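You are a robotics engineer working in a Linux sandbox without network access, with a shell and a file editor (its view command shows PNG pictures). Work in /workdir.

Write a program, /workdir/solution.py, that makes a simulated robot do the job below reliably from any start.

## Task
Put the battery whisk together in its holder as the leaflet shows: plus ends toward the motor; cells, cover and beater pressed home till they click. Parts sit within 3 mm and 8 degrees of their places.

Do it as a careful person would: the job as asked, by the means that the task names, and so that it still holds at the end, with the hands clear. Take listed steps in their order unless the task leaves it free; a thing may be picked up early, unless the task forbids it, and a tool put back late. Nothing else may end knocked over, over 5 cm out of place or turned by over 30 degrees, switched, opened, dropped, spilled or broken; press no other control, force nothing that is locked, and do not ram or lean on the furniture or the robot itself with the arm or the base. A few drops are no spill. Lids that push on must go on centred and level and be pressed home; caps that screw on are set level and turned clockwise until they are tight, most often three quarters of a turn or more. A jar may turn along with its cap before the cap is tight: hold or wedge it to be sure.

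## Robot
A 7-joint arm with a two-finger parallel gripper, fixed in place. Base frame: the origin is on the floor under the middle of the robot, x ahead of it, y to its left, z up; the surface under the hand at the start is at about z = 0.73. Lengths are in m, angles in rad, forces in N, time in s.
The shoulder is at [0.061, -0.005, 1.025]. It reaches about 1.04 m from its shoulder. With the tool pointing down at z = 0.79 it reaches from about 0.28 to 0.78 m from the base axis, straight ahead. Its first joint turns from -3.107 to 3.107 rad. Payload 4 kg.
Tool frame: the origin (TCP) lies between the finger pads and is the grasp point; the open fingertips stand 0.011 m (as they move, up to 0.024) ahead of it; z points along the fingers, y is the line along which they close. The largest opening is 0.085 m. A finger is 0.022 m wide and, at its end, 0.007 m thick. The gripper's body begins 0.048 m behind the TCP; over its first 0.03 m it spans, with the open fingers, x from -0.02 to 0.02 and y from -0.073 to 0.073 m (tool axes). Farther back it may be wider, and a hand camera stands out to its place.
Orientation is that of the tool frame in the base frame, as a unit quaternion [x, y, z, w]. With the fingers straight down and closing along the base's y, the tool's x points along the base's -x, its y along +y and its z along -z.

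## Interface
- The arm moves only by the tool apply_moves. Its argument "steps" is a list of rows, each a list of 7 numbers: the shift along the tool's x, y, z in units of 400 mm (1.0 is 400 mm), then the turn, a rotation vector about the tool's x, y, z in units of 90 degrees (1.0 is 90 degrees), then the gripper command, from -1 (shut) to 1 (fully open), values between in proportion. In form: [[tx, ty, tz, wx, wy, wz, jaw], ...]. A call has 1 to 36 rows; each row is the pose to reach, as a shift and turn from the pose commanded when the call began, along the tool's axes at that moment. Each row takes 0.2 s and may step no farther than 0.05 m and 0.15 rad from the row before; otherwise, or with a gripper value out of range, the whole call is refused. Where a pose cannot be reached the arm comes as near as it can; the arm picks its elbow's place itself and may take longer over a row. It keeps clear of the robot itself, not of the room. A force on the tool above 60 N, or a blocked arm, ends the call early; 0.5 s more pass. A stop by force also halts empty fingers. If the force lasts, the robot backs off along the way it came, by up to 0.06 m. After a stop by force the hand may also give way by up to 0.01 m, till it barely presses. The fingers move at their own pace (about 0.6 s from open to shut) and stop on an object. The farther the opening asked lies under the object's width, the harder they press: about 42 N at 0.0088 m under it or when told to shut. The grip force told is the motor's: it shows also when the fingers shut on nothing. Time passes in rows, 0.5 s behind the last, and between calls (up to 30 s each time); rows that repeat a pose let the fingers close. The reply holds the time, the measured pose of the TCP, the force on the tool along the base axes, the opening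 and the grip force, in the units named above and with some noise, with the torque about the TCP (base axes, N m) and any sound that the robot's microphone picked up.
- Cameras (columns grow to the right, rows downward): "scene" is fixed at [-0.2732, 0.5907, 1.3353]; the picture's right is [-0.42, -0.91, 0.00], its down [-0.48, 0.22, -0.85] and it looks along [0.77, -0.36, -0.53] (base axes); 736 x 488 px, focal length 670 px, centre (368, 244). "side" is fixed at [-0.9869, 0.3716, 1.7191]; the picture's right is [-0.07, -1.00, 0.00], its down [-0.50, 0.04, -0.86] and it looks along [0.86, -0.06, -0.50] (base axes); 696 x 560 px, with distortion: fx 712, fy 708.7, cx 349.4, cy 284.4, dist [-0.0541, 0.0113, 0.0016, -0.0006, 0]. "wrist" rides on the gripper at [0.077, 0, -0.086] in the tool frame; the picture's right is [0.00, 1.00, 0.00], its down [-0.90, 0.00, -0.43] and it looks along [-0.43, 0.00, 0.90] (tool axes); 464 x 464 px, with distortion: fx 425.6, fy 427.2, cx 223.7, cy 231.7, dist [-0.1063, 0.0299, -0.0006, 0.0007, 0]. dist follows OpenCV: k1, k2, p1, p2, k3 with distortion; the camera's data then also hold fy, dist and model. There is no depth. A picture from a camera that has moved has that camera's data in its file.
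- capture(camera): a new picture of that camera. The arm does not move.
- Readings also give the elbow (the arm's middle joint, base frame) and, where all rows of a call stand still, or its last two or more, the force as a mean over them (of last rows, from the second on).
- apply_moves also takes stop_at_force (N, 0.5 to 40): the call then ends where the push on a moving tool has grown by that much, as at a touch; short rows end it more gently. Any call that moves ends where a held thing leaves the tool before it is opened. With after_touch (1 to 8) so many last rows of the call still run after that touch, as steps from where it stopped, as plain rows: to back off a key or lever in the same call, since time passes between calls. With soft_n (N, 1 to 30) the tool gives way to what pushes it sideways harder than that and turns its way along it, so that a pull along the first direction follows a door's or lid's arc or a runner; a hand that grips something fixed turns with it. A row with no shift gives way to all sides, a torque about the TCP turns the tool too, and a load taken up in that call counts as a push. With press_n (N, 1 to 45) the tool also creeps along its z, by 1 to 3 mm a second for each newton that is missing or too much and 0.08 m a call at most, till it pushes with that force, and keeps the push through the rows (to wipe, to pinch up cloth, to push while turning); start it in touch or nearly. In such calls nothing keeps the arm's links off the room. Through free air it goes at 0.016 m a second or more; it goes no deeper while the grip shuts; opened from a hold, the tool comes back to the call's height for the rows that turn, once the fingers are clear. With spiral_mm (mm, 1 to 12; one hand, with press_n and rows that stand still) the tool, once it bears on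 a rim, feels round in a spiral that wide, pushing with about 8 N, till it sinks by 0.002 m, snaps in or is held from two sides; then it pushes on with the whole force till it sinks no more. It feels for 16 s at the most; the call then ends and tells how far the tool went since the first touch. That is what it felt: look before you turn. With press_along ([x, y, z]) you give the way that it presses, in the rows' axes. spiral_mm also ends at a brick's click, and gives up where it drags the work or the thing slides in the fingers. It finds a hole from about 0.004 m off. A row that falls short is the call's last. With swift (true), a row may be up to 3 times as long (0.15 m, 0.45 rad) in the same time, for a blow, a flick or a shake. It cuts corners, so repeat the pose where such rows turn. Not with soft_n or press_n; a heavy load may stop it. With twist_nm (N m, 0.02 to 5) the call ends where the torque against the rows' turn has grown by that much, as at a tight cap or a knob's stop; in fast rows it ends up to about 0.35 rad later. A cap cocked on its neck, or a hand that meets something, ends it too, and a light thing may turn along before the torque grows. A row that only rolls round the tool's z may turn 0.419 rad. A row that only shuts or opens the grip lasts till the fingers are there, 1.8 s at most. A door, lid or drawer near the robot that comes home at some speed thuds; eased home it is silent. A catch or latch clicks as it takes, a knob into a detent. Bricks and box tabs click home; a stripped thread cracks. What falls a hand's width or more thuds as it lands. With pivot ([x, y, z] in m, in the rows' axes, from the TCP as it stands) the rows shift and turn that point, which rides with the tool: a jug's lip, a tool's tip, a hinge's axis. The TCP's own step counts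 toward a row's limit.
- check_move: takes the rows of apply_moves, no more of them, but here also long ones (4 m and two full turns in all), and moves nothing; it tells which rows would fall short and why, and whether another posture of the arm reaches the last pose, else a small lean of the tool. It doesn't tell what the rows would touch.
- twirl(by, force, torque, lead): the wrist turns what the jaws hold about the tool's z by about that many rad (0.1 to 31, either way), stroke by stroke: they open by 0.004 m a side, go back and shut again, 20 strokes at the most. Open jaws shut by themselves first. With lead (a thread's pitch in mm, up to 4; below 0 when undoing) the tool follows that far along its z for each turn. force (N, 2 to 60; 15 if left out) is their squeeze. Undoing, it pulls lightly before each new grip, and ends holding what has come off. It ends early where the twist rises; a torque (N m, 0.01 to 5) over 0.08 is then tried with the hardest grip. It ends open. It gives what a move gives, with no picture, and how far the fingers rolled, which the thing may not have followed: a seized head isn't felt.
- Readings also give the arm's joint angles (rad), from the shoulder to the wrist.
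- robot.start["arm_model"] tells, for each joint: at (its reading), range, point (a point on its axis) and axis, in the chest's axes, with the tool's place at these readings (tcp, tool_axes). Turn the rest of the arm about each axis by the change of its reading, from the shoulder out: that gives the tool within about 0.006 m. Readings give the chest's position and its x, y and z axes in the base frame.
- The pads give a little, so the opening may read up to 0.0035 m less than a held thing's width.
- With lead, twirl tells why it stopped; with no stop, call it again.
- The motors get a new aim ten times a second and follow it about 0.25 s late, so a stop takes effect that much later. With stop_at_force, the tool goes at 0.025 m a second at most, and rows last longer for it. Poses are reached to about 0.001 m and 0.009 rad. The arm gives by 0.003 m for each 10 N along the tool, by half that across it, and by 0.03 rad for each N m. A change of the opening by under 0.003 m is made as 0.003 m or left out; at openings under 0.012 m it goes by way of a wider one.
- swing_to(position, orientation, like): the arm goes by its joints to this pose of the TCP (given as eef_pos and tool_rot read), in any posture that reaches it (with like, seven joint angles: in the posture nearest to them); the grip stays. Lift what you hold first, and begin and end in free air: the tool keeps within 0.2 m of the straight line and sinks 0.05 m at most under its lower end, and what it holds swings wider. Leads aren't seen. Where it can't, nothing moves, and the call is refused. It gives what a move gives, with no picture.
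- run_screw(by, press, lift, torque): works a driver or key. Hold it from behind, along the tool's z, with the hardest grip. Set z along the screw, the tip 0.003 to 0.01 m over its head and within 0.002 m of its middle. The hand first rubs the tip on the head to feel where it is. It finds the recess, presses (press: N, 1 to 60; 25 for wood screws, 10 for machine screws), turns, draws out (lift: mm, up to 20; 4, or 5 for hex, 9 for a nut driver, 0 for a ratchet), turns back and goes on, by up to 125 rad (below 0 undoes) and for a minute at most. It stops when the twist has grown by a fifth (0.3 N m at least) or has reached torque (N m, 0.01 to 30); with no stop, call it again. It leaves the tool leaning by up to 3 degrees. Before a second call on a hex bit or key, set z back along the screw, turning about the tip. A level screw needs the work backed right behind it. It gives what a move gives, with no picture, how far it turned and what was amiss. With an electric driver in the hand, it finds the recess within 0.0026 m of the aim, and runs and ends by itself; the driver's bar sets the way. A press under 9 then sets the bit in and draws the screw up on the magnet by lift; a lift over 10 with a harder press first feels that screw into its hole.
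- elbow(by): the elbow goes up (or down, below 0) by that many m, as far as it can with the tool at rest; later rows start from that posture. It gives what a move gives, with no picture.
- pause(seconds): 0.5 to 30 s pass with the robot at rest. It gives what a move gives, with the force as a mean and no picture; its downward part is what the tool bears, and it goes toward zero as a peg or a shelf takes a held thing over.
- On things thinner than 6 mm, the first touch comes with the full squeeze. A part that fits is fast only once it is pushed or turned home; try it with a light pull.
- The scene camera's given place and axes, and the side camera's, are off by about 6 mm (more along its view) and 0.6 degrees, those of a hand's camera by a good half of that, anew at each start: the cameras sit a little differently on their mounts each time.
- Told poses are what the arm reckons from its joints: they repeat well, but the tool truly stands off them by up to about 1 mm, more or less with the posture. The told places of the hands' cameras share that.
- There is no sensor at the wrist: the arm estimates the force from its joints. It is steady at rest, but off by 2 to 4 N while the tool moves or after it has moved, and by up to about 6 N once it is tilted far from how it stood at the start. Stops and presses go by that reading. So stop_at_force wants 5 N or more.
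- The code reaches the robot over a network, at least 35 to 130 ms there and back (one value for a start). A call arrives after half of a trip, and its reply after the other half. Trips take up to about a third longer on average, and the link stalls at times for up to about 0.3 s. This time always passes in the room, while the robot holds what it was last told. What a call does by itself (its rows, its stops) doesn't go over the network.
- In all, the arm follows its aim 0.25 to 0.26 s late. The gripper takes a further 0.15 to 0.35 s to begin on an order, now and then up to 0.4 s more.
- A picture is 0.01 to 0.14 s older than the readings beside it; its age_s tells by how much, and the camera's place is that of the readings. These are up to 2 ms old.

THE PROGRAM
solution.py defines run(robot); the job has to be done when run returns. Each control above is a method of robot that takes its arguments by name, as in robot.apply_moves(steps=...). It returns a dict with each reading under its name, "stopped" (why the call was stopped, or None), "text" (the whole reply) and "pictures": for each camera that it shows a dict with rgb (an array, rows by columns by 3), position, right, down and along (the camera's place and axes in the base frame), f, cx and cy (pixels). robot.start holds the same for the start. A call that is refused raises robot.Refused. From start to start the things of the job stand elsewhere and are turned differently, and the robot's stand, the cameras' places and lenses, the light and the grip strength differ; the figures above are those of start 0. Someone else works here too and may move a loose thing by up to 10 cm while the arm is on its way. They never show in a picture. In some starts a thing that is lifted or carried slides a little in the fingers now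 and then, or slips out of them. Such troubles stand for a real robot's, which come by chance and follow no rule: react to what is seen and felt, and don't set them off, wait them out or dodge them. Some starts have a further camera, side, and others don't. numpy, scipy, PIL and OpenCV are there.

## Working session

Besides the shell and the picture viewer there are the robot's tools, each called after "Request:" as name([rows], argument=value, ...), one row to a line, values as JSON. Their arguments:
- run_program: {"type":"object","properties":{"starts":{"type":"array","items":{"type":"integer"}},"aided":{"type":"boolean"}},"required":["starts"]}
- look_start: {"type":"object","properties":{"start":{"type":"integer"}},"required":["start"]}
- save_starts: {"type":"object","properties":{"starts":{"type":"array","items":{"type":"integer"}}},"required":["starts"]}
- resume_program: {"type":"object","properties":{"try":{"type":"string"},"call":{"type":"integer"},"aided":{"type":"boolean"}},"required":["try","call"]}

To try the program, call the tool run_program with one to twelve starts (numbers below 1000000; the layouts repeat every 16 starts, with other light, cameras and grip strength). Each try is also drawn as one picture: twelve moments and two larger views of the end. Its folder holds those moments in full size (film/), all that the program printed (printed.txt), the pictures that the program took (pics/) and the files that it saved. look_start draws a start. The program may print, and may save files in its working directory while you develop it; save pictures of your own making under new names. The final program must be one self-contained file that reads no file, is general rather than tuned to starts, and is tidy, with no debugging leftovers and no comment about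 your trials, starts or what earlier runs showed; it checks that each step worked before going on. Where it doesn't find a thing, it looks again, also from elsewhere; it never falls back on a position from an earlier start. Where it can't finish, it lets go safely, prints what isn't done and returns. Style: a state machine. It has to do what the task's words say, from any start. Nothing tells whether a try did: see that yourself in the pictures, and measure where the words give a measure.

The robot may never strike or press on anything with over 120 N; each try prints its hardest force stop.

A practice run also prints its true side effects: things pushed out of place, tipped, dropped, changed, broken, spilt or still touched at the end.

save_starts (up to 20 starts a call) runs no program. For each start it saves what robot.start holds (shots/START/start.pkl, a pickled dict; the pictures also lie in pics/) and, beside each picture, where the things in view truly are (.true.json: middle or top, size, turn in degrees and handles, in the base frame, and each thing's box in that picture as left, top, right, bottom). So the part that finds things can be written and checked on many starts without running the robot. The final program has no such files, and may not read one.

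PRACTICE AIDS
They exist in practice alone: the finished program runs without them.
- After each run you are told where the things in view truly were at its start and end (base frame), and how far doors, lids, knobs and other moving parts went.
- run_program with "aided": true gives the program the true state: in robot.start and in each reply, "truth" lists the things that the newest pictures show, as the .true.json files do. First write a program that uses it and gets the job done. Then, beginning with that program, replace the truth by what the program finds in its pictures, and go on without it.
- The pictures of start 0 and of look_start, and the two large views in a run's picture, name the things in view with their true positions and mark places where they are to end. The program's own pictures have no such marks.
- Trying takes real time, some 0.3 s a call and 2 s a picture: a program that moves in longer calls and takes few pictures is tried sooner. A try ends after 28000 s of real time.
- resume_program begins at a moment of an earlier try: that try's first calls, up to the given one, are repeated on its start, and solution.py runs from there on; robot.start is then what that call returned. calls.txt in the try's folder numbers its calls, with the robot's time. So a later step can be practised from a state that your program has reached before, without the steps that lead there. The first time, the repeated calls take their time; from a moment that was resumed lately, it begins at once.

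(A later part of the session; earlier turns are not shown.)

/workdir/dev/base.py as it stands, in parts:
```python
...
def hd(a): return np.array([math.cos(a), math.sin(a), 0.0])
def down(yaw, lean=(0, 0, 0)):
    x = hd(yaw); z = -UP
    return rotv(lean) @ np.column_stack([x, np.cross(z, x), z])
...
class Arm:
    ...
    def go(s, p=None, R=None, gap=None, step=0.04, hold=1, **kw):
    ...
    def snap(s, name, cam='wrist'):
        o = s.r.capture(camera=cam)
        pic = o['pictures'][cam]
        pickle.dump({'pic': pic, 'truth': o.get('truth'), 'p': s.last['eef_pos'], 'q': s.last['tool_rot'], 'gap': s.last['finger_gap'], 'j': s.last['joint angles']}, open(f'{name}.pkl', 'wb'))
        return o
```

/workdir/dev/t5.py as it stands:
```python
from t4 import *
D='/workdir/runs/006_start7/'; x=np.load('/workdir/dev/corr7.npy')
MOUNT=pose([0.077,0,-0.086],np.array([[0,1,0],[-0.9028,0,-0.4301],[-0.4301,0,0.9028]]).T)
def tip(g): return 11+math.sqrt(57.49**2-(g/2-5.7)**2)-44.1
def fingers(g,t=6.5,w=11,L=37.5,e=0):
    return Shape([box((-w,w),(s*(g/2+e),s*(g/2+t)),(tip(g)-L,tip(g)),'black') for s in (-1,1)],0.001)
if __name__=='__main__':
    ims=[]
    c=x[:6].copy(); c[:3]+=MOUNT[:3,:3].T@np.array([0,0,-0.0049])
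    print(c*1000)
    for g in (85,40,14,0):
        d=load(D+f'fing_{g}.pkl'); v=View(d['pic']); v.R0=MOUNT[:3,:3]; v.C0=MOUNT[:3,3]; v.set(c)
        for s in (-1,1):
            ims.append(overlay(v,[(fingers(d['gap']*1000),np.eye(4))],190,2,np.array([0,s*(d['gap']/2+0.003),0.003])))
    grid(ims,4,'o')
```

View /workdir/start0/pics/000_scene.png

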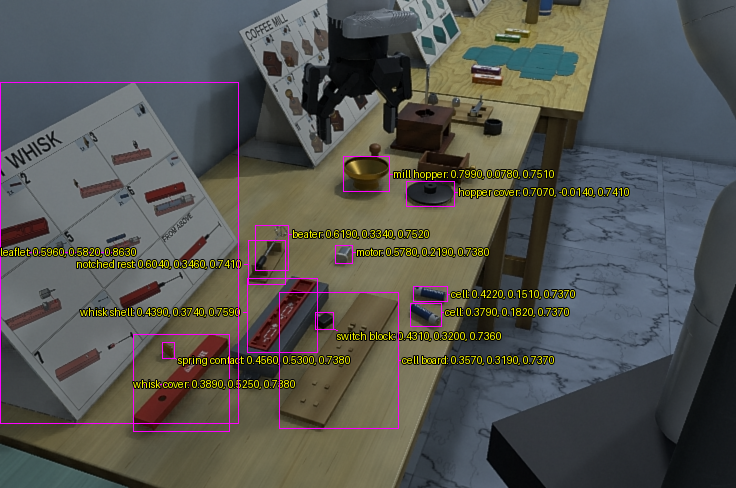

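```bash
cd /workdir && cat tab.py && python3 tab.py; cat shots/0/pics/000_scene.true.json | head -60; cat dev/t8.py; cat dev/e4.py; ls runs/005_start7 runs/006_start7 runs/004_start0 view
```

```text
import json,glob,pickle
for i in range(16):
    T={}
    for f in sorted(glob.glob(f'shots/{i}/pics/*.true.json')):
        for t in json.load(open(f))['things']:
            T[(t['name'],tuple(t['centre']))]=t
    d=pickle.load(open(f'shots/{i}/start.pkl','rb'))
    print('== start',i,d['eef_pos'],d['tool_rot'],'chest',d['chest position'],list(d['pictures']))
    for (n,c),t in sorted(T.items()):
        if n in ('spring contact','switch block','motor','cell','whisk cover','beater','whisk shell','cell board','notched rest','leaflet'):
            print('  ',n[:14].ljust(14),c,t['yaw'],t['tilt'],t['foot_top_z'], t['size'] if i==0 else '')
== start 0 [0.4877, 0.2399, 0.9901] [0.0, 1.0, 0.0, 0.0] chest [-0.0, 0.0001, 1.0249] ['scene', 'wrist', 'side']
   beater         (0.619, 0.334, 0.752) -141.0 90 [0.741, 0.763] [0.023, 0.023, 0.112]
   cell           (0.379, 0.182, 0.737) -160.0 9 [0.729, 0.745] [0.05, 0.014, 0.014]
   cell           (0.422, 0.151, 0.737) 45.0 9 [0.729, 0.745] [0.05, 0.014, 0.014]
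   cell board     (0.357, 0.319, 0.737) -47.0 0 [0.73, 0.744] [0.26, 0.06, 0.014]
   leaflet        (0.596, 0.582, 0.863) -43.0 0 [0.73, 0.995] [0.42, 0.193, 0.265]
   motor          (0.578, 0.219, 0.738) 147.0 90 [0.73, 0.745] [0.015, 0.02, 0.044]
   notched rest   (0.604, 0.346, 0.741) -38.0 0 [0.73, 0.753] [0.097, 0.03, 0.023]
   spring contact (0.456, 0.53, 0.738) -67.0 0 [0.73, 0.746] [0.008, 0.019, 0.016]
   switch block   (0.431, 0.32, 0.736) 158.0 90 [0.73, 0.742] [0.012, 0.02, 0.024]
   whisk cover    (0.389, 0.525, 0.738) 133.0 0 [0.73, 0.746] [0.162, 0.028, 0.016]
   whisk shell    (0.439, 0.374, 0.759) -45.0 0 [0.752, 0.766] [0.162, 0.028, 0.014]
== start 1 [0.1505, 0.4266, 1.0552] [0.001, 1.0, 0.0, -0.001] chest [0.0, -0.0001, 1.0248] ['scene', 'wrist', 'side']
   beater         (0.703, 0.435, 0.752) -134.0 90 [0.741, 0.763] 
   cell           (0.457, 0.565, 0.737) 66.0 63 [0.727, 0.746] 
   cell           (0.687, 0.113, 0.737) -5.0 9 [0.729, 0.745] 
   motor          (0.594, 0.178, 0.738) 176.0 90 [0.73, 0.745] 
   spring contact (0.501, 0.28, 0.738) 76.0 0 [0.73, 0.746] 
   switch block   (0.672, 0.292, 0.742) 148.0 0 [0.73, 0.754] 
   whisk cover    (0.476, 0.48, 0.738) 131.0 0 [0.73, 0.746] 
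== start 2 [0.2293, 0.3861, 1.0929] [0.0, 1.0, 0.0, 0.0] chest [-0.0001, -0.0, 1.0248] ['scene', 'wrist', 'side']
   beater         (0.616, 0.304, 0.752) -146.0 90 [0.741, 0.763] 
   cell           (0.502, 0.439, 0.737) -165.0 9 [0.729, 0.745] 
   cell           (0.561, 0.234, 0.737) -128.0 9 [0.729, 0.745] 
   cell board     (0.361, 0.29, 0.737) -45.0 0 [0.73, 0.744] 
   motor          (0.585, 0.129, 0.738) 129.0 90 [0.73, 0.745] 
   spring contact (0.181, 0.391, 0.738) 140.0 0 [0.73, 0.746] 
   switch block   (0.465, 0.15, 0.742) 172.0 0 [0.73, 0.754] 
   whisk cover    (0.343, 0.546, 0.738) -166.0 0 [0.73, 0.746] 
   whisk shell    (0.439, 0.374, 0.759) -45.0 0 [0.752, 0.766] 
== start 3 [0.4319, 0.203, 1.0365] [0.001, 1.0, 0.001, 0.0] chest [-0.0001, 0.0001, 1.0248] ['scene', 'wrist', 'side']
   beater         (0.692, 0.393, 0.752) -136.0 90 [0.741, 0.763] 
   cell           (0.409, 0.286, 0.737) -30.0 9 [0.729, 0.745] 
   cell           (0.677, 0.283, 0.737) 8.0 9 [0.729, 0.745] 
   cell board     (0.502, 0.29, 0.737) -45.0 0 [0.73, 0.744] 
   motor          (0.59, 0.123, 0.738) 116.0 90 [0.73, 0.745] 
   notched rest   (0.676, 0.404, 0.741) -33.0 0 [0.73, 0.753] 
   spring contact (0.604, 0.449, 0.738) 61.0 0 [0.73, 0.746] 
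   switch block   (0.586, 0.495, 0.742) -13.0 0 [0.73, 0.754] 
   whisk cover    (0.491, 0.545, 0.738) 30.0 0 [0.73, 0.746] 
   whisk shell    (0.581, 0.374, 0.759) -45.0 0 [0.752, 0.766] 
== start 4 [-0.1333, 0.3515, 1.0514] [0.001, 1.0, 0.0, 0.0] chest [0.0001, -0.0001, 1.0247] ['scene', 'wrist', 'side']
   beater         (0.269, 0.673, 0.752) -113.0 90 [0.741, 0.763] 
   cell           (0.047, 0.464, 0.743) -97.0 15 [0.73, 0.757] 
   cell           (0.235, 0.573, 0.737) 94.0 9 [0.729, 0.745] 
   cell board     (0.028, 0.428, 0.737) -5.0 0 [0.73, 0.744] 
   motor          (0.284, 0.518, 0.738) -131.0 90 [0.73, 0.745] 
   spring contact (0.045, 0.714, 0.738) 116.0 0 [0.73, 0.746] 
   switch block   (-0.048, 0.575, 0.742) 39.0 0 [0.73, 0.754] 
   whisk cover    (0.053, 0.651, 0.738) 160.0 0 [0.73, 0.746] 
   whisk shell    (0.096, 0.575, 0.759) 0.0 0 [0.752, 0.766] 
== start 5 [0.4777, 0.2593, 1.0058] [0.0, 1.0, 0.0, 0.0] chest [0.0, -0.0001, 1.0248] ['scene', 'wrist', 'side']
   beater         (0.623, 0.302, 0.752) -150.0 90 [0.741, 0.763] 
   cell           (0.493, 0.237, 0.737) 134.0 9 [0.729, 0.745] 
   cell           (0.566, 0.212, 0.737) 76.0 9 [0.729, 0.745] 
   cell board     (0.361, 0.29, 0.737) -45.0 0 [0.73, 0.744] 
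   leaflet        (0.657, 0.529, 0.863) -45.0 0 [0.73, 0.995] 
   motor          (0.502, 0.112, 0.738) 141.0 90 [0.73, 0.745] 
   notched rest   (0.61, 0.316, 0.741) -47.0 0 [0.73, 0.753] 
   spring contact (0.388, 0.331, 0.738) 166.0 0 [0.73, 0.746] 
   switch block   (0.349, 0.384, 0.742) 34.0 0 [0.73, 0.754] 
   whisk cover    (0.406, 0.577, 0.738) -51.0 0 [0.73, 0.746] 
   whisk shell    (0.439, 0.374, 0.759) -45.0 0 [0.752, 0.766] 
== start 6 [0.3169, 0.3633, 1.0489] [0.001, 1.0, 0.001, 0.0] chest [0.0001, -0.0001, 1.0249] ['scene', 'wrist', 'side']
   beater         (0.667, 0.389, 0.752) -155.0 90 [0.741, 0.763] 
   cell           (0.302, 0.428, 0.737) 74.0 81 [0.729, 0.745] 
   cell           (0.563, 0.245, 0.737) -37.0 9 [0.729, 0.745] 
   cell board     (0.403, 0.391, 0.737) -65.0 0 [0.73, 0.744] 
   motor          (0.632, 0.212, 0.738) 120.0 90 [0.73, 0.745] 
   spring contact (0.719, 0.155, 0.738) 140.0 0 [0.73, 0.746] 
   switch block   (0.685, 0.285, 0.742) -87.0 0 [0.73, 0.754] 
   whisk cover    (0.494, 0.59, 0.738) 51.0 0 [0.73, 0.746] 
   whisk shell    (0.545, 0.409, 0.759) -45.0 0 [0.752, 0.766] 
== start 7 [0.4533, 0.2697, 0.9924] [0.0, 1.0, 0.001, 0.001] chest [0.0001, -0.0002, 1.0248] ['scene', 'wrist', 'side']
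   beater         (0.627, 0.403, 0.752) -141.0 90 [0.741, 0.763] 
   cell           (0.479, 0.159, 0.737) 119.0 9 [0.729, 0.745] 
   cell           (0.489, 0.311, 0.737) -21.0 9 [0.729, 0.745] 
   cell board     (0.361, 0.361, 0.737) -45.0 0 [0.73, 0.744] 
   leaflet        (0.63, 0.6, 0.863) -45.0 0 [0.73, 0.995] 
   motor          (0.542, 0.258, 0.738) 172.0 90 [0.73, 0.745] 
   notched rest   (0.612, 0.415, 0.741) -38.0 0 [0.73, 0.753] 
   spring contact (0.564, 0.168, 0.738) 170.0 0 [0.73, 0.746] 
   switch block   (0.573, 0.352, 0.742) 68.0 0 [0.73, 0.754] 
   whisk cover    (0.46, 0.552, 0.738) -50.0 0 [0.73, 0.746] 
   whisk shell    (0.439, 0.445, 0.759) -45.0 0 [0.752, 0.766] 
== start 8 [0.3032, 0.3458, 1.0957] [0.0, 1.0, 0.0, 0.0] chest [0.0001, 0.0002, 1.0249] ['scene', 'wrist', 'side']
   beater         (0.657, 0.351, 0.752) -150.0 90 [0.741, 0.763] 
   cell           (0.439, 0.225, 0.741) 56.0 10 [0.73, 0.752] 
   cell           (0.645, 0.22, 0.737) 72.0 9 [0.729, 0.745] 
   cell board     (0.458, 0.286, 0.737) -52.0 0 [0.73, 0.744] 
   motor          (0.591, 0.169, 0.738) 170.0 90 [0.73, 0.745] 
   spring contact (0.368, 0.26, 0.738) 92.0 0 [0.73, 0.746] 
   switch block   (0.626, 0.119, 0.742) -93.0 0 [0.73, 0.754] 
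   whisk cover    (0.337, 0.453, 0.738) 52.0 0 [0.73, 0.746] 
   whisk shell    (0.51, 0.374, 0.759) -45.0 0 [0.752, 0.766] 
== start 9 [0.4869, 0.2415, 1.0276] [0.0, 1.0, 0.0, 0.0] chest [-0.0, -0.0, 1.0248] ['scene', 'wrist', 'side']
   beater         (0.547, 0.431, 0.752) -144.0 90 [0.741, 0.763] 
   cell           (0.203, 0.444, 0.737) -168.0 9 [0.729, 0.745] 
   cell           (0.284, 0.512, 0.737) 168.0 9 [0.729, 0.745] 
   cell board     (0.361, 0.29, 0.737) -45.0 0 [0.73, 0.744] 
   leaflet        (0.66, 0.522, 0.863) -44.0 0 [0.73, 0.995] 
   motor          (0.513, 0.141, 0.738) 128.0 90 [0.73, 0.745] 
   notched rest   (0.533, 0.444, 0.741) -41.0 0 [0.73, 0.753] 
   spring contact (0.411, 0.311, 0.738) 0.0 0 [0.73, 0.746] 
   switch block   (0.48, 0.413, 0.742) -9.0 0 [0.73, 0.754] 
   whisk cover    (0.418, 0.536, 0.738) 111.0 0 [0.73, 0.746] 
   whisk shell    (0.439, 0.374, 0.759) -45.0 0 [0.752, 0.766] 
== start 10 [0.2065, 0.4112, 1.0887] [-0.001, 1.0, 0.0, -0.001] chest [0.0, -0.0001, 1.0245] ['scene', 'wrist', 'side']
   beater         (0.699, 0.33, 0.752) -154.0 90 [0.741, 0.763] 
   cell           (0.374, 0.306, 0.737) 157.0 9 [0.729, 0.745] 
   cell           (0.479, 0.4, 0.737) -174.0 117 [0.727, 0.746] 
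   cell board     (0.452, 0.35, 0.737) -40.0 0 [0.73, 0.744] 
   motor          (0.707, 0.218, 0.738) 155.0 90 [0.73, 0.745] 
   spring contact (0.631, 0.314, 0.735) 117.0 131 [0.726, 0.743] 
   switch block   (0.336, 0.413, 0.75) -5.0 0 [0.738, 0.762] 
   whisk cover    (0.456, 0.599, 0.738) 74.0 0 [0.73, 0.746] 
== start 11 [0.0791, 0.4529, 1.0462] [0.0, 1.0, 0.0, 0.0] chest [0.0, 0.0001, 1.0248] ['scene', 'wrist', 'side']
   beater         (0.529, 0.349, 0.752) 170.0 90 [0.741, 0.763] 
   cell           (0.235, 0.413, 0.737) 7.0 9 [0.729, 0.745] 
   cell           (0.293, 0.489, 0.745) -23.0 9 [0.737, 0.753] 
   cell board     (0.31, 0.5, 0.737) -90.0 0 [0.73, 0.744] 
   motor          (0.415, 0.29, 0.738) 130.0 90 [0.73, 0.745] 
   spring contact (0.519, 0.493, 0.738) 178.0 0 [0.73, 0.746] 
   switch block   (0.366, 0.557, 0.742) 63.0 0 [0.73, 0.754] 
   whisk cover    (0.523, 0.665, 0.738) -107.0 0 [0.73, 0.746] 
== start 12 [0.5437, 0.0021, 0.9927] [0.0, 1.0, 0.0, 0.0] chest [0.0002, 0.0, 1.0247] ['scene', 'wrist', 'side']
   beater         (0.703, 0.278, 0.752) -171.0 90 [0.741, 0.763] 
   cell           (0.308, 0.51, 0.737) -105.0 9 [0.729, 0.745] 
   cell           (0.365, 0.29, 0.737) -38.0 153 [0.727, 0.746] 
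   motor          (0.572, 0.234, 0.738) 152.0 90 [0.73, 0.745] 
   notched rest   (0.696, 0.296, 0.741) -68.0 0 [0.73, 0.753] 
   spring contact (0.512, 0.185, 0.738) 35.0 0 [0.73, 0.746] 
   switch block   (0.518, 0.358, 0.742) -111.0 0 [0.73, 0.754] 
   whisk cover    (0.419, 0.576, 0.738) 21.0 0 [0.73, 0.746] 
== start 13 [0.1141, 0.3585, 1.0896] [0.0, 1.0, 0.0, 0.0] chest [-0.0, -0.0001, 1.0247] ['scene', 'wrist', 'side']
   beater         (0.588, 0.46, 0.752) -145.0 90 [0.741, 0.763] 
   cell           (0.345, 0.337, 0.737) -16.0 9 [0.729, 0.745] 
   cell           (0.641, 0.192, 0.737) 67.0 9 [0.729, 0.745] 
   motor          (0.606, 0.306, 0.738) 152.0 90 [0.73, 0.745] 
   spring contact (0.524, 0.525, 0.738) 147.0 0 [0.73, 0.746] 
   switch block   (0.472, 0.236, 0.742) -100.0 0 [0.73, 0.754] 
   whisk cover    (0.462, 0.597, 0.739) 57.0 2 [0.728, 0.75] 
== start 14 [0.5358, -0.0907, 1.0253] [0.0, 1.0, 0.0, 0.0] chest [0.0, -0.0, 1.0248] ['scene', 'wrist', 'side']
   beater         (0.791, -0.358, 0.752) 176.0 90 [0.741, 0.763] 
   cell           (0.507, -0.185, 0.741) -11.0 11 [0.73, 0.753] 
   cell           (0.65, -0.002, 0.737) 113.0 9 [0.729, 0.745] 
   cell board     (0.557, -0.184, 0.737) -83.0 0 [0.73, 0.744] 
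   motor          (0.638, -0.338, 0.738) 72.0 90 [0.73, 0.745] 
   spring contact (0.507, -0.352, 0.738) 37.0 0 [0.73, 0.746] 
   switch block   (0.563, 0.014, 0.742) -156.0 0 [0.73, 0.754] 
   whisk cover    (0.768, -0.084, 0.738) 73.0 0 [0.73, 0.746] 
   whisk shell    (0.675, -0.196, 0.759) -90.0 0 [0.752, 0.766] 
== start 15 [0.4512, 0.3029, 0.9887] [0.0, 1.0, 0.0, 0.0] chest [-0.0002, -0.0, 1.0248] ['scene', 'wrist', 'side']
   beater         (0.737, 0.348, 0.752) -148.0 90 [0.741, 0.763] 
   cell           (0.448, 0.403, 0.742) -118.0 38 [0.727, 0.758] 
   cell           (0.599, 0.136, 0.737) 130.0 9 [0.729, 0.745] 
   cell board     (0.502, 0.29, 0.737) -45.0 0 [0.73, 0.744] 
   motor          (0.688, 0.246, 0.738) 157.0 90 [0.73, 0.745] 
   notched rest   (0.723, 0.362, 0.741) -45.0 0 [0.73, 0.753] 
   spring contact (0.464, 0.469, 0.738) -148.0 0 [0.73, 0.746] 
   switch block   (0.356, 0.339, 0.742) -178.0 0 [0.73, 0.754] 
   whisk cover    (0.568, 0.522, 0.738) -33.0 0 [0.73, 0.747] 
   whisk shell    (0.581, 0.374, 0.759) -45.0 0 [0.752, 0.766] 
{"time_s": 0.0, "things": [{"name": "spring contact", "centre": [0.456, 0.53, 0.738], "size": [0.008, 0.019, 0.016], "yaw": -67.0, "tilt": 0, "foot_top_z": [0.73, 0.746], "box": [162, 342, 174, 358]}, {"name": "switch block", "centre": [0.431, 0.32, 0.736], "size": [0.012, 0.02, 0.024], "yaw": 158.0, "tilt": 90, "foot_top_z": [0.73, 0.742], "box": [315, 312, 333, 329]}, {"name": "motor", "centre": [0.578, 0.219, 0.738], "size": [0.015, 0.02, 0.044], "yaw": 147.0, "tilt": 90, "foot_top_z": [0.73, 0.745], "box": [335, 245, 352, 263]}, {"name": "cell", "centre": [0.379, 0.182, 0.737], "size": [0.05, 0.014, 0.014], "yaw": -160.0, "tilt": 9, "foot_top_z": [0.729, 0.745], "box": [410, 303, 441, 326]}, {"name": "cell", "centre":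 [0.422, 0.151, 0.737], "size": [0.05, 0.014, 0.014], "yaw": 45.0, "tilt": 9, "foot_top_z": [0.729, 0.745], "box": [413, 286, 447, 301]}, {"name": "whisk cover", "centre": [0.389, 0.525, 0.738], "size": [0.162, 0.028, 0.016], "yaw": 133.0, "tilt": 0, "foot_top_z": [0.73, 0.746], "box": [133, 334, 229, 431]}, {"name": "beater", "centre": [0.619, 0.334, 0.752], "size": [0.023, 0.023, 0.112], "yaw": -141.0, "tilt": 90, "foot_top_z": [0.741, 0.763], "box": [255, 225, 288, 270]}, {"name": "whisk shell", "centre": [0.439, 0.374, 0.759], "size": [0.162, 0.028, 0.014], "yaw": -45.0, "tilt": 0, "foot_top_z": [0.752, 0.766], "box": [247, 278, 317, 352]}, {"name": "cell board", "centre": [0.357, 0.319, 0.737], "size": [0.26, 0.06, 0.014], "yaw": -47.0, "tilt": 0, "foot_top_z": [0.73, 0.744], "box": [279, 292, 398, 428]}, {"name": "notched rest", "centre": [0.604, 0.346, 0.741], "size": [0.097, 0.03, 0.023], "yaw": -38.0, "tilt": 0, "foot_top_z": [0.73, 0.753], "box": [248, 240, 285, 284]}, {"name": "leaflet", "centre": [0.596, 0.582, 0.863], "size": [0.42, 0.193, 0.265], "yaw": -43.0, "tilt": 0, "foot_top_z": [0.73, 0.995], "box": [0, 82, 238, 423]}, {"name": "hopper cover", "centre": [0.707, -0.014, 0.741], "size": [0.091, 0.091, 0.022], "yaw": 135.0, "tilt": 0, "foot_top_z": [0.73, 0.752], "box": [406, 181, 454, 206]}, {"name": "mill hopper", "centre": [0.799, 0.078, 0.751], "size": [0.091, 0.091, 0.042], "yaw": 135.0, "tilt": 0, "foot_top_z": [0.73, 0.772], "box": [343, 156, 389, 191]}]}from t4 import *
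from t5 import tip
D='/workdir/runs/005_start7/'
def hand(g):
    z=tip(g); h=g/2; S=[]
    for s in (-1,1):
        S+=[box((-11,11),(s*h,s*(h+6.6)),(z-37.5,z),'a'),
            Solid([(x,s*(h+y),z-d) for x in (-9,9) for y,d in ((6,12),(11,12),(15,20),(20,42),(26,55),(0,55))],'b'),
            Solid([(x,s*y,zz) for x in (-20,20) for y,zz in ((h+3,z-42),(h+24,z-42),(h*0.5+52,z-72),(h*0.3+60,-85),(0,-85))],'c')]
    S+=[lathe(2,[(-75,30),(-85,38),(-140,45),(-310,47)],'w',sides=12)]
    cam=turn(EY*-25.45*DEG)
    S+=[Solid(np.array([(x,y,z) for x in (-14,14) for y in (-14,14) for z in (-26,0)])@cam.T+[77,0,-86],'k')]
    S+=[box((-62,-38),(-19,19),(-135,-90),'m'),box((40,85),(-50,50),(-175,-140),'n')]
    return Shape(S,0.003)
ims=[]
for g in (85,20):
  for k in range(3):
    d=load(D+f'hand_{k}_{g}.pkl'); v=View(d['pic']); T=pose(d['p'],Rotation.from_quat(d['q']).as_matrix()); sh=hand(g)
    v.c=v.c+[0,0]
    c=v.proj(carry(T,[0,0,-0.06])); x0,y0=(c-125).astype(int); kk=2
    im=up(gam(v.rgb[y0:y0+250,x0:x0+250],0.55),kk).copy()
    i=sh.outline(carry(inverse(T),v.C))
    for p in v.proj(carry(T,sh.points[i])):
        q=((p-[x0,y0]+0.5)*kk-0.5); cv2.circle(im,(int(q[0]*16),int(q[1]*16)),12,(0,255,0),-1,cv2.LINE_AA,4)
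    ims.append(im)
grid(ims,3,'o')
def run(robot):
    a = Arm(robot)
    T = robot.start['truth']
    g = lambda n: [t for t in T if t['name'] == n]
    sh = g('whisk shell')[0]; c = np.array(sh['centre']); yaw = math.radians(sh['yaw']); u = hd(yaw); v = hd(yaw + math.pi / 2)
    o = a.go([0.66, 0.24, 0.80], down(2.2))
    for gp in (0.085, 0.06, 0.04, 0.028, 0.02, 0.014, 0.0):
        o = a.go(gap=gp, hold=5); print(gp, o['finger_gap'], o['finger_force']); a.snap(f'fing_{int(gp*1000)}')
    a.go(gap=0.014, hold=3)
    a.go([0.66, 0.24, 0.760]); 
    for k in range(14):
        o = a.go([0.66, 0.24, 0.758 - k * 0.0006], hold=3); print('touch', a.p[2], o['eef_pos'], o['ft_force'], o['moment'])
    a.go([0.66, 0.24, 0.82], gap=0.085)
    print('small moves')
    for k in range(8):
        o = a.go(a.p + [0.0002, 0, 0], hold=2); print(a.p, o['eef_pos'], o['ft_force'])
    for k in range(8):
        o = a.go(a.p - [0.0002, 0, 0], hold=2); print(a.p, o['eef_pos'], o['ft_force'])
    for name in ('spring contact', 'motor', 'beater', 'switch block', 'whisk shell'):
        t = np.array(g(name)[0]['centre']); k = 0
        if name == 'beater': t = t - 0.035 * hd(math.radians(-38))
        for dy in (-10, 80, 170, 260):
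            if name == 'beater' and dy == 80: dy = 215
            a.go([a.p[0], a.p[1], max(a.p[2], 0.85)])
            yy = yaw + math.radians(dy)
            p, R = a.view(t, yy, 0.15 if name != 'whisk shell' else 0.2, lean=hd(yy + math.pi / 2) * 0.35, px=0.1)
            p[2] = max(p[2], 0.785)
            a.go(p + [0, 0, 0.06], R)
            o = a.go(p, R); print(name, dy, p, o['joint angles'])
            a.snap(f'{name.split()[-1]}_{k}'); k += 1
    a.go([a.p[0], a.p[1], 0.9])
runs/004_start0:
calls.txt
film
film.png
leaf_p1.pkl
leaf_p1.png
leaf_p2.pkl
leaf_p2.png
leaf_p3.pkl
leaf_p3.png
leaf_p4.pkl
leaf_p4.png
leaf_p5.pkl
leaf_p5.png
leaf_p6.pkl
leaf_p6.png
leaf_p7.pkl
leaf_p7.png
leaf_p8.pkl
leaf_p8.png
leaf_p9.pkl
leaf_p9.png
pics
printed.txt
shell_0.pkl
shell_0.png
shell_1.pkl
shell_1.png
shell_2.pkl
shell_2.png
shell_all.pkl
shell_all.png
solution.py

runs/005_start7:
beater_0.pkl
beater_1.pkl
beater_2.pkl
beater_3.pkl
beater_4.pkl
block_0.pkl
block_1.pkl
block_2.pkl
block_3.pkl
block_4.pkl
calls.txt
cell_0.pkl
cell_1.pkl
cell_2.pkl
cell_3.pkl
cell_4.pkl
contact_0.pkl
contact_1.pkl
contact_2.pkl
contact_3.pkl
contact_4.pkl
cover_0.pkl
cover_1.pkl
cover_2.pkl
cover_3.pkl
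cover_4.pkl
film
film.png
fing_0.pkl
fing_14.pkl
fing_20.pkl
fing_28.pkl
fing_40.pkl
fing_60.pkl
fing_85.pkl
hand_0_20.pkl
hand_0_85.pkl
hand_1_20.pkl
hand_1_85.pkl
hand_2_20.pkl
hand_2_85.pkl
holder_0.pkl
holder_1.pkl
holder_10.pkl
holder_11.pkl
holder_12.pkl
holder_13.pkl
holder_14.pkl
holder_2.pkl
holder_3.pkl
holder_4.pkl
holder_5.pkl
holder_6.pkl
holder_7.pkl
holder_8.pkl
holder_9.pkl
motor_0.pkl
motor_1.pkl
motor_2.pkl
motor_3.pkl
motor_4.pkl
pics
printed.txt
solution.py

runs/006_start7:
beater_0.pkl
beater_1.pkl
beater_2.pkl
beater_3.pkl
block_0.pkl
block_1.pkl
block_2.pkl
block_3.pkl
calls.txt
contact_0.pkl
contact_1.pkl
contact_2.pkl
contact_3.pkl
film
film.png
fing_0.pkl
fing_14.pkl
fing_20.pkl
fing_28.pkl
fing_40.pkl
fing_60.pkl
fing_85.pkl
motor_0.pkl
motor_1.pkl
motor_2.pkl
motor_3.pkl
pics
printed.txt
shell_0.pkl
shell_1.pkl
shell_2.pkl
shell_3.pkl
solution.py

view:
fing.png
hand.png
holder.png
leaf.png
o.png
parts.png
scene0.png
scene1.png
scene2.png
scene3.png
shell.png
wrist.png
```

View /workdir/view/leaf.png

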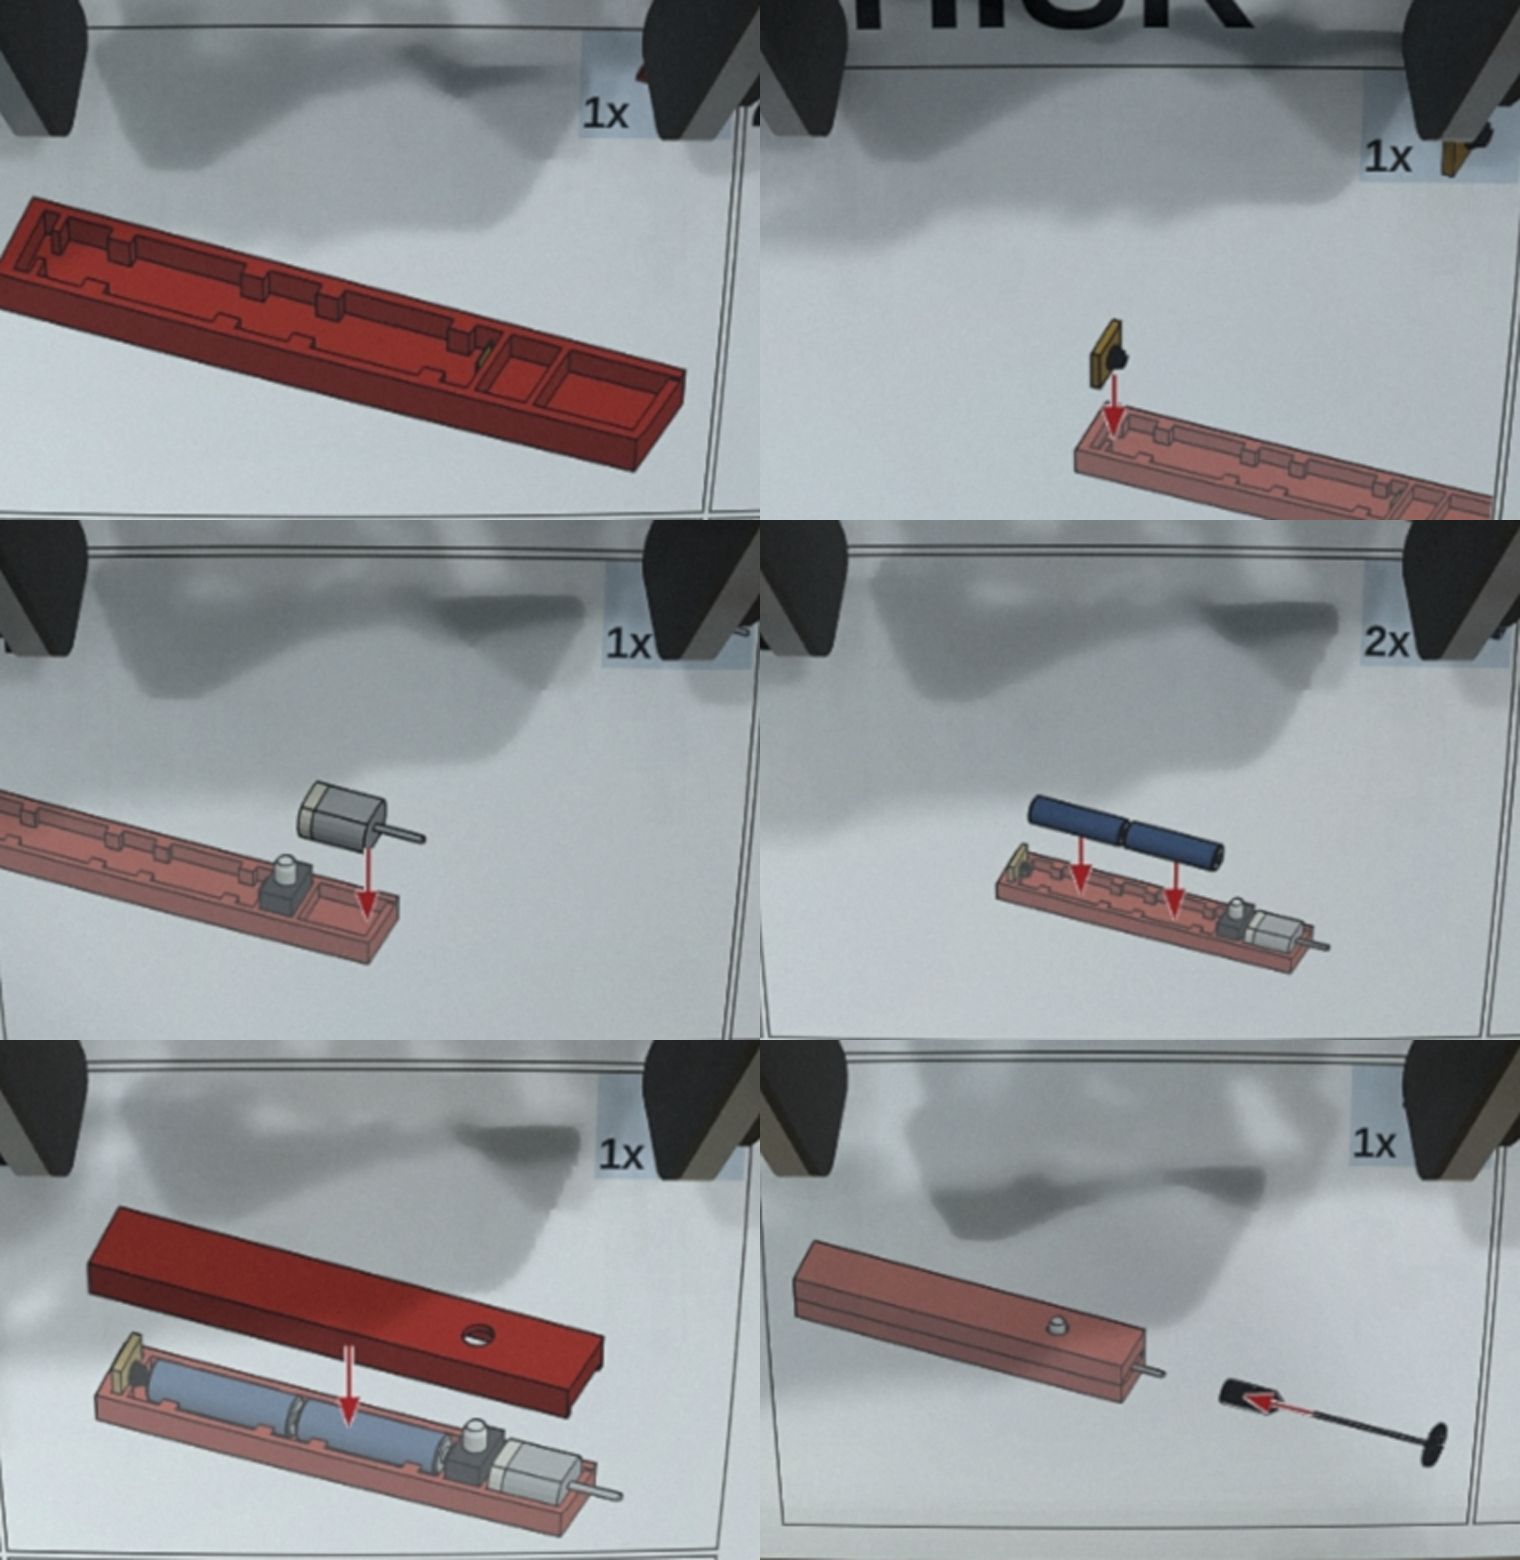

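View /workdir/view/parts.png

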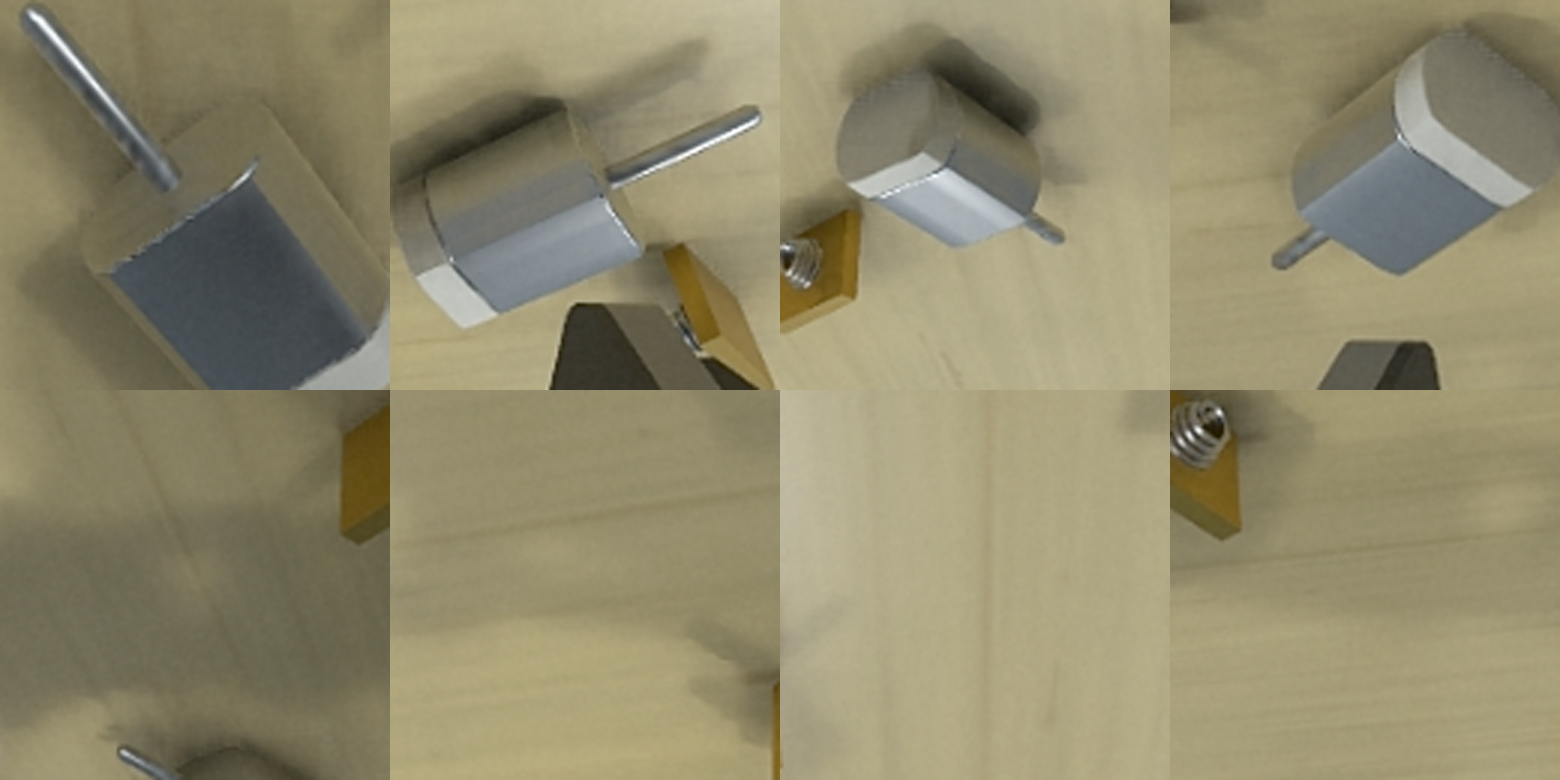

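```bash
cd /workdir && cat > dev/e5.py <<'EOF'
def tip(g): return (11.2+math.sqrt(57.49**2-(g*500-5.7)**2)-44.1)/1000
ZT=0.73
def run(robot):
    a = Arm(robot)
    T = robot.start['truth']
    g = lambda n: [t for t in T if t['name'] == n]
    sh = g('whisk shell')[0]; c = np.array(sh['centre']); c[2]=0.755; yaw = math.radians(sh['yaw']); u = hd(yaw); v = hd(yaw + math.pi / 2)
    def H(p): return np.array([(p-c)@u,(p-c)@v,p[2]-c[2]])*1000
    def rep(tag,o):
        extra={k:o[k] for k in o if k not in ('stopped','text','t','eef_pos','tool_rot','ft_force','moment','finger_gap','finger_force','joint angles','elbow','chest position','chest axes','truth','pictures')}
        print(tag,'cmd',H(a.p).round(1),'is',H(np.array(o['eef_pos'])).round(1),'F',np.round([np.dot(o['ft_force'],u),np.dot(o['ft_force'],v),o['ft_force'][2]],1),'gap',o['finger_gap'],o['finger_force'],extra)
    def truth(name,tag):
        o=a.snap(tag)
        L=[t for t in o['truth'] if t['name']==name]
        for t in L: print('   truth',tag,name,H(np.array(t['centre'])).round(1),t['yaw']-sh['yaw'],t['tilt'])
        return L
    def exact(p,R):
        for k in range(3):
            a.go(p+[0,0,0.003]+(a.p-np.array(a.last['eef_pos']) if k else 0),R)
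            off=a.p-np.array(a.last['eef_pos'])
        return off
    def job(name,k,pick,ty,width,low,seat,py,extra_open=0.02,rel=0.004):
        # pick: TCP xy; ty: tool yaw; low: fingertip height over the part's foot
        a.go([a.p[0],a.p[1],0.85]); R=down(ty)
        p=np.array([pick[0],pick[1],ZT+low+tip(width)])
        a.go(p+[0,0,0.07],R,gap=width+extra_open,hold=3); truth(name,f'{k}_a')
        a.go(p+[0,0,0.025]); off=a.p-np.array(a.last['eef_pos']); a.go(p+off,step=0.01); truth(name,f'{k}_b')
        o=a.go(gap=max(0,width-0.01),hold=5); rep('grip',o); truth(name,f'{k}_c')
        o=a.go(p+[0,0,0.07],step=0.02); rep('lift',o); truth(name,f'{k}_d')
        R=down(py); q=c+seat[0]*u+seat[1]*v+[0,0,seat[2]+low+tip(width)]
        o=a.go(q+[0,0,0.05],R); 
        o=a.go(q+[0,0,0.024]); off=a.p-np.array(o['eef_pos'])
        o=a.go(q+off+[0,0,0.016]); rep('hover',o); truth(name,f'{k}_e'); off=a.p-np.array(o['eef_pos'])
        return q+off
    def sink(q,zs,name,k):
        for z in zs:
            o=a.go(q+[0,0,z/1000],step=0.002); rep(f'  z{z}',o)
            if 'lick' in o['text']: print(o['text'])
            if o['ft_force'][2]>25 or o['ft_force'][2]<-25: break
        truth(name,f'{k}_f')
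    def release(name,k,gap):
        o=a.go(gap=gap,hold=5); rep('open',o); truth(name,f'{k}_g')
        a.go(a.p+[0,0,0.04],step=0.02); truth(name,f'{k}_h')
    t=g('spring contact')[0]; y=math.radians(t['yaw'])
    q=job('spring contact','contact',np.array(t['centre'])-0.0025*hd(y),y+math.pi/2,0.003,0.0118,(-0.0754,0,0),yaw+math.pi/2)
    sink(q,(10,8,6,5,4,2,1,0),'spring contact','contact'); release('spring contact','contact',0.014)
    t=g('switch block')[0]; y=math.radians(t['yaw'])
    q=job('switch block','block',np.array(t['centre']),y,0.020,0.0075,(0.0437,0,0),yaw)
    sink(q,(10,8,6,5,4,2,1,0),'switch block','block'); release('switch block','block',0.028)
    t=g('motor')[0]; y=math.radians(-8)
    q=job('motor','motor',np.array(t['centre'])-0.0095*hd(y),y,0.020,0.004,(0.0652,0,0),yaw)
    sink(q,(10,8,6,5,4,3),'motor','motor'); release('motor','motor',0.028)
    for k,(t,su) in enumerate(zip(g('cell'),(0.0087,-0.0425))):
        y=math.radians(t['yaw'])
        q=job('cell',f'cell{k}',np.array(t['centre']),y,0.0142,0.004,(su,0,0),yaw)
        sink(q,(12,10,8,6,5,4,3),'cell',f'cell{k}'); release('cell',f'cell{k}',0.022)
        a.go(gap=0.0,hold=5)
        q=c+su*u+[0,0,0.0142+tip(0)]
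        a.go(q+[0,0,0.012]); q=q+a.p-np.array(a.last['eef_pos'])
        sink(q,(8,6,4,3,2,1,0,-1,-2,-3,-4,-5,-6,-7,-8),'cell',f'press{k}')
        a.go(a.p+[0,0,0.05],step=0.02); truth('cell',f'press{k}_h')
    a.go(a.p+[0,0,0.05])
EOF
cat dev/base.py dev/e5.py > solution.py
```

```text
(no output)
```

Request:
run_program(starts=[7], aided=true)

```text
start 7: the program ran to its end; ended at 195 s after 173 calls; force stops 0; side effects: none; picture: runs/007_start7/film.png
truly, at the start (base frame, m): spring contact middle [0.564, 0.168, 0.738], turned 170.0 degrees; switch block middle [0.573, 0.352, 0.742], turned 68.0 degrees; motor middle [0.542, 0.258, 0.738], turned 172.0 degrees; cell middle [0.489, 0.311, 0.737], turned -21.0 degrees; cell middle [0.479, 0.159, 0.737], turned 119.0 degrees; whisk cover middle [0.46, 0.552, 0.738], turned -50.0 degrees; beater middle [0.627, 0.403, 0.752], turned -141.0 degrees; cell board middle [0.361, 0.361, 0.737], turned -45.0 degrees; whisk shell middle [0.439, 0.445, 0.759], turned -45.0 degrees; notched rest middle [0.612, 0.415, 0.741], turned -38.0 degrees; leaflet middle [0.63, 0.6, 0.863], turned -45.0 degrees; hopper cover middle [0.707, 0.057, 0.741], turned 135.0 degrees; mill hopper middle [0.799, 0.148, 0.751], turned 135.0 degrees
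truly, at the end (base frame, m): spring contact middle [0.549, 0.196, 0.738], turned -178.0 degrees; switch block middle [0.47, 0.414, 0.768], turned -45.0 degrees; motor middle [0.492, 0.392, 0.764], turned 149.0 degrees; cell middle [0.446, 0.437, 0.763], turned -45.0 degrees; cell middle [0.41, 0.473, 0.763], turned -45.0 degrees; whisk cover middle [0.46, 0.552, 0.738], turned -50.0 degrees; beater middle [0.627, 0.403, 0.752], turned -141.0 degrees; whisk shell middle [0.439, 0.444, 0.759], turned -45.0 degrees; cell board middle [0.361, 0.361, 0.737], turned -45.0 degrees; leaflet middle [0.63, 0.6, 0.863], turned -45.0 degrees; notched rest middle [0.612, 0.415, 0.741], turned -38.0 degrees; lolly stick middle [0.106, 0.742, 0.789], turned -45.0 degrees; lolly stick middle [0.064, 0.7, 0.789], turned -45.0 degrees; lolly stick middle [0.021, 0.658, 0.789], turned -45.0 degrees
.0 5
   truth cell1_h cell [9.9 0.  8. ] 0.0 11
   truth cell1_h cell [-41.7  -0.7   8. ] 0.0 5
  z8 cmd [-41.9   0.7  46.5] is [-42.4   0.4  46.1] F [-1.2 -0.9  2.7] gap 0.0 26.6 {"joints allow a turn about the tool's z of": [1.92, -5.411]}
  z6 cmd [-41.9   0.7  44.5] is [-42.4   0.6  44.2] F [-1.3 -0.8  3.1] gap 0.0 26.7 {"joints allow a turn about the tool's z of": [1.92, -5.411]}
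  z4 cmd [-41.9   0.7  42.5] is [-42.3   0.7  42.1] F [-0.5 -2.3  2.7] gap 0.0 26.6 {"joints allow a turn about the tool's z of": [1.92, -5.411]}
  z3 cmd [-41.9   0.7  41.5] is [-42.4   0.4  41.1] F [-0.5 -3.3  2.3] gap 0.0 26.7 {"joints allow a turn about the tool's z of": [1.92, -5.411]}
  z2 cmd [-41.9   0.7  40.5] is [-42.4   0.7  40.4] F [-0.3 -2.8  3.2] gap 0.0 26.7 {"joints allow a turn about the tool's z of": [1.92, -5.411]}
  z1 cmd [-41.9   0.7  39.5] is [-42.2   0.4  39.2] F [-0.3 -2.3  2.5] gap 0.0 26.6 {"joints allow a turn about the tool's z of": [1.92, -5.411]}
  z0 cmd [-41.9   0.7  38.5] is [-42.3   0.6  38.7] F [-1.1 -2.1  3. ] gap 0.0 26.2 {"joints allow a turn about the tool's z of": [1.92, -5.411]}
  z-1 cmd [-41.9   0.7  37.5] is [-42.3   0.6  38.7] F [-1.  -2.8  4.5] gap 0.0 26.8 {"joints allow a turn about the tool's z of": [1.92, -5.411]}
  z-2 cmd [-41.9   0.7  36.5] is [-42.5   1.1  38.6] F [-0.7 -3.   6. ] gap 0.0 26.4 {"joints allow a turn about the tool's z of": [1.92, -5.411]}
  z-3 cmd [-41.9   0.7  35.5] is [-42.4   1.1  38.6] F [-1.6 -3.2  7.5] gap 0.0 27.2 {"joints allow a turn about the tool's z of": [1.92, -5.411]}
  z-4 cmd [-41.9   0.7  34.5] is [-42.4   1.1  38.6] F [-0.8 -3.   8.8] gap 0.0 26.0 {"joints allow a turn about the tool's z of": [1.92, -5.411]}
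  z-5 cmd [-41.9   0.7  33.5] is [-42.4   1.1  38.5] F [ 0.2 -3.2 10.2] gap 0.0 26.7 {"joints allow a turn about the tool's z of": [1.92, -5.411]}
  z-6 cmd [-41.9   0.7  32.5] is [-42.4   1.1  38.5] F [-0.6 -2.8 11.8] gap 0.0 26.5 {"joints allow a turn about the tool's z of": [1.92, -5.411]}
  z-7 cmd [-41.9   0.7  31.5] is [-42.4   1.2  38.4] F [-0.6 -3.5 13.3] gap 0.0 26.7 {"joints allow a turn about the tool's z of": [1.92, -5.411], 'heard': 'snap'}
  z-8 cmd [-41.9   0.7  30.5] is [-42.3   1.4  38.4] F [-0.6 -3.7 14.6] gap 0.0 26.8 {"joints allow a turn about the tool's z of": [1.92, -5.411]}
   truth press1_f cell [9.9 0.  8. ] 0.0 11
   truth press1_f cell [-41.7  -0.7   8. ] 0.0 6
   truth press1_h cell [10.6 -0.7  8. ] 0.0 11
   truth press1_h cell [-40.3  -0.7   8. ] 0.0 6
```

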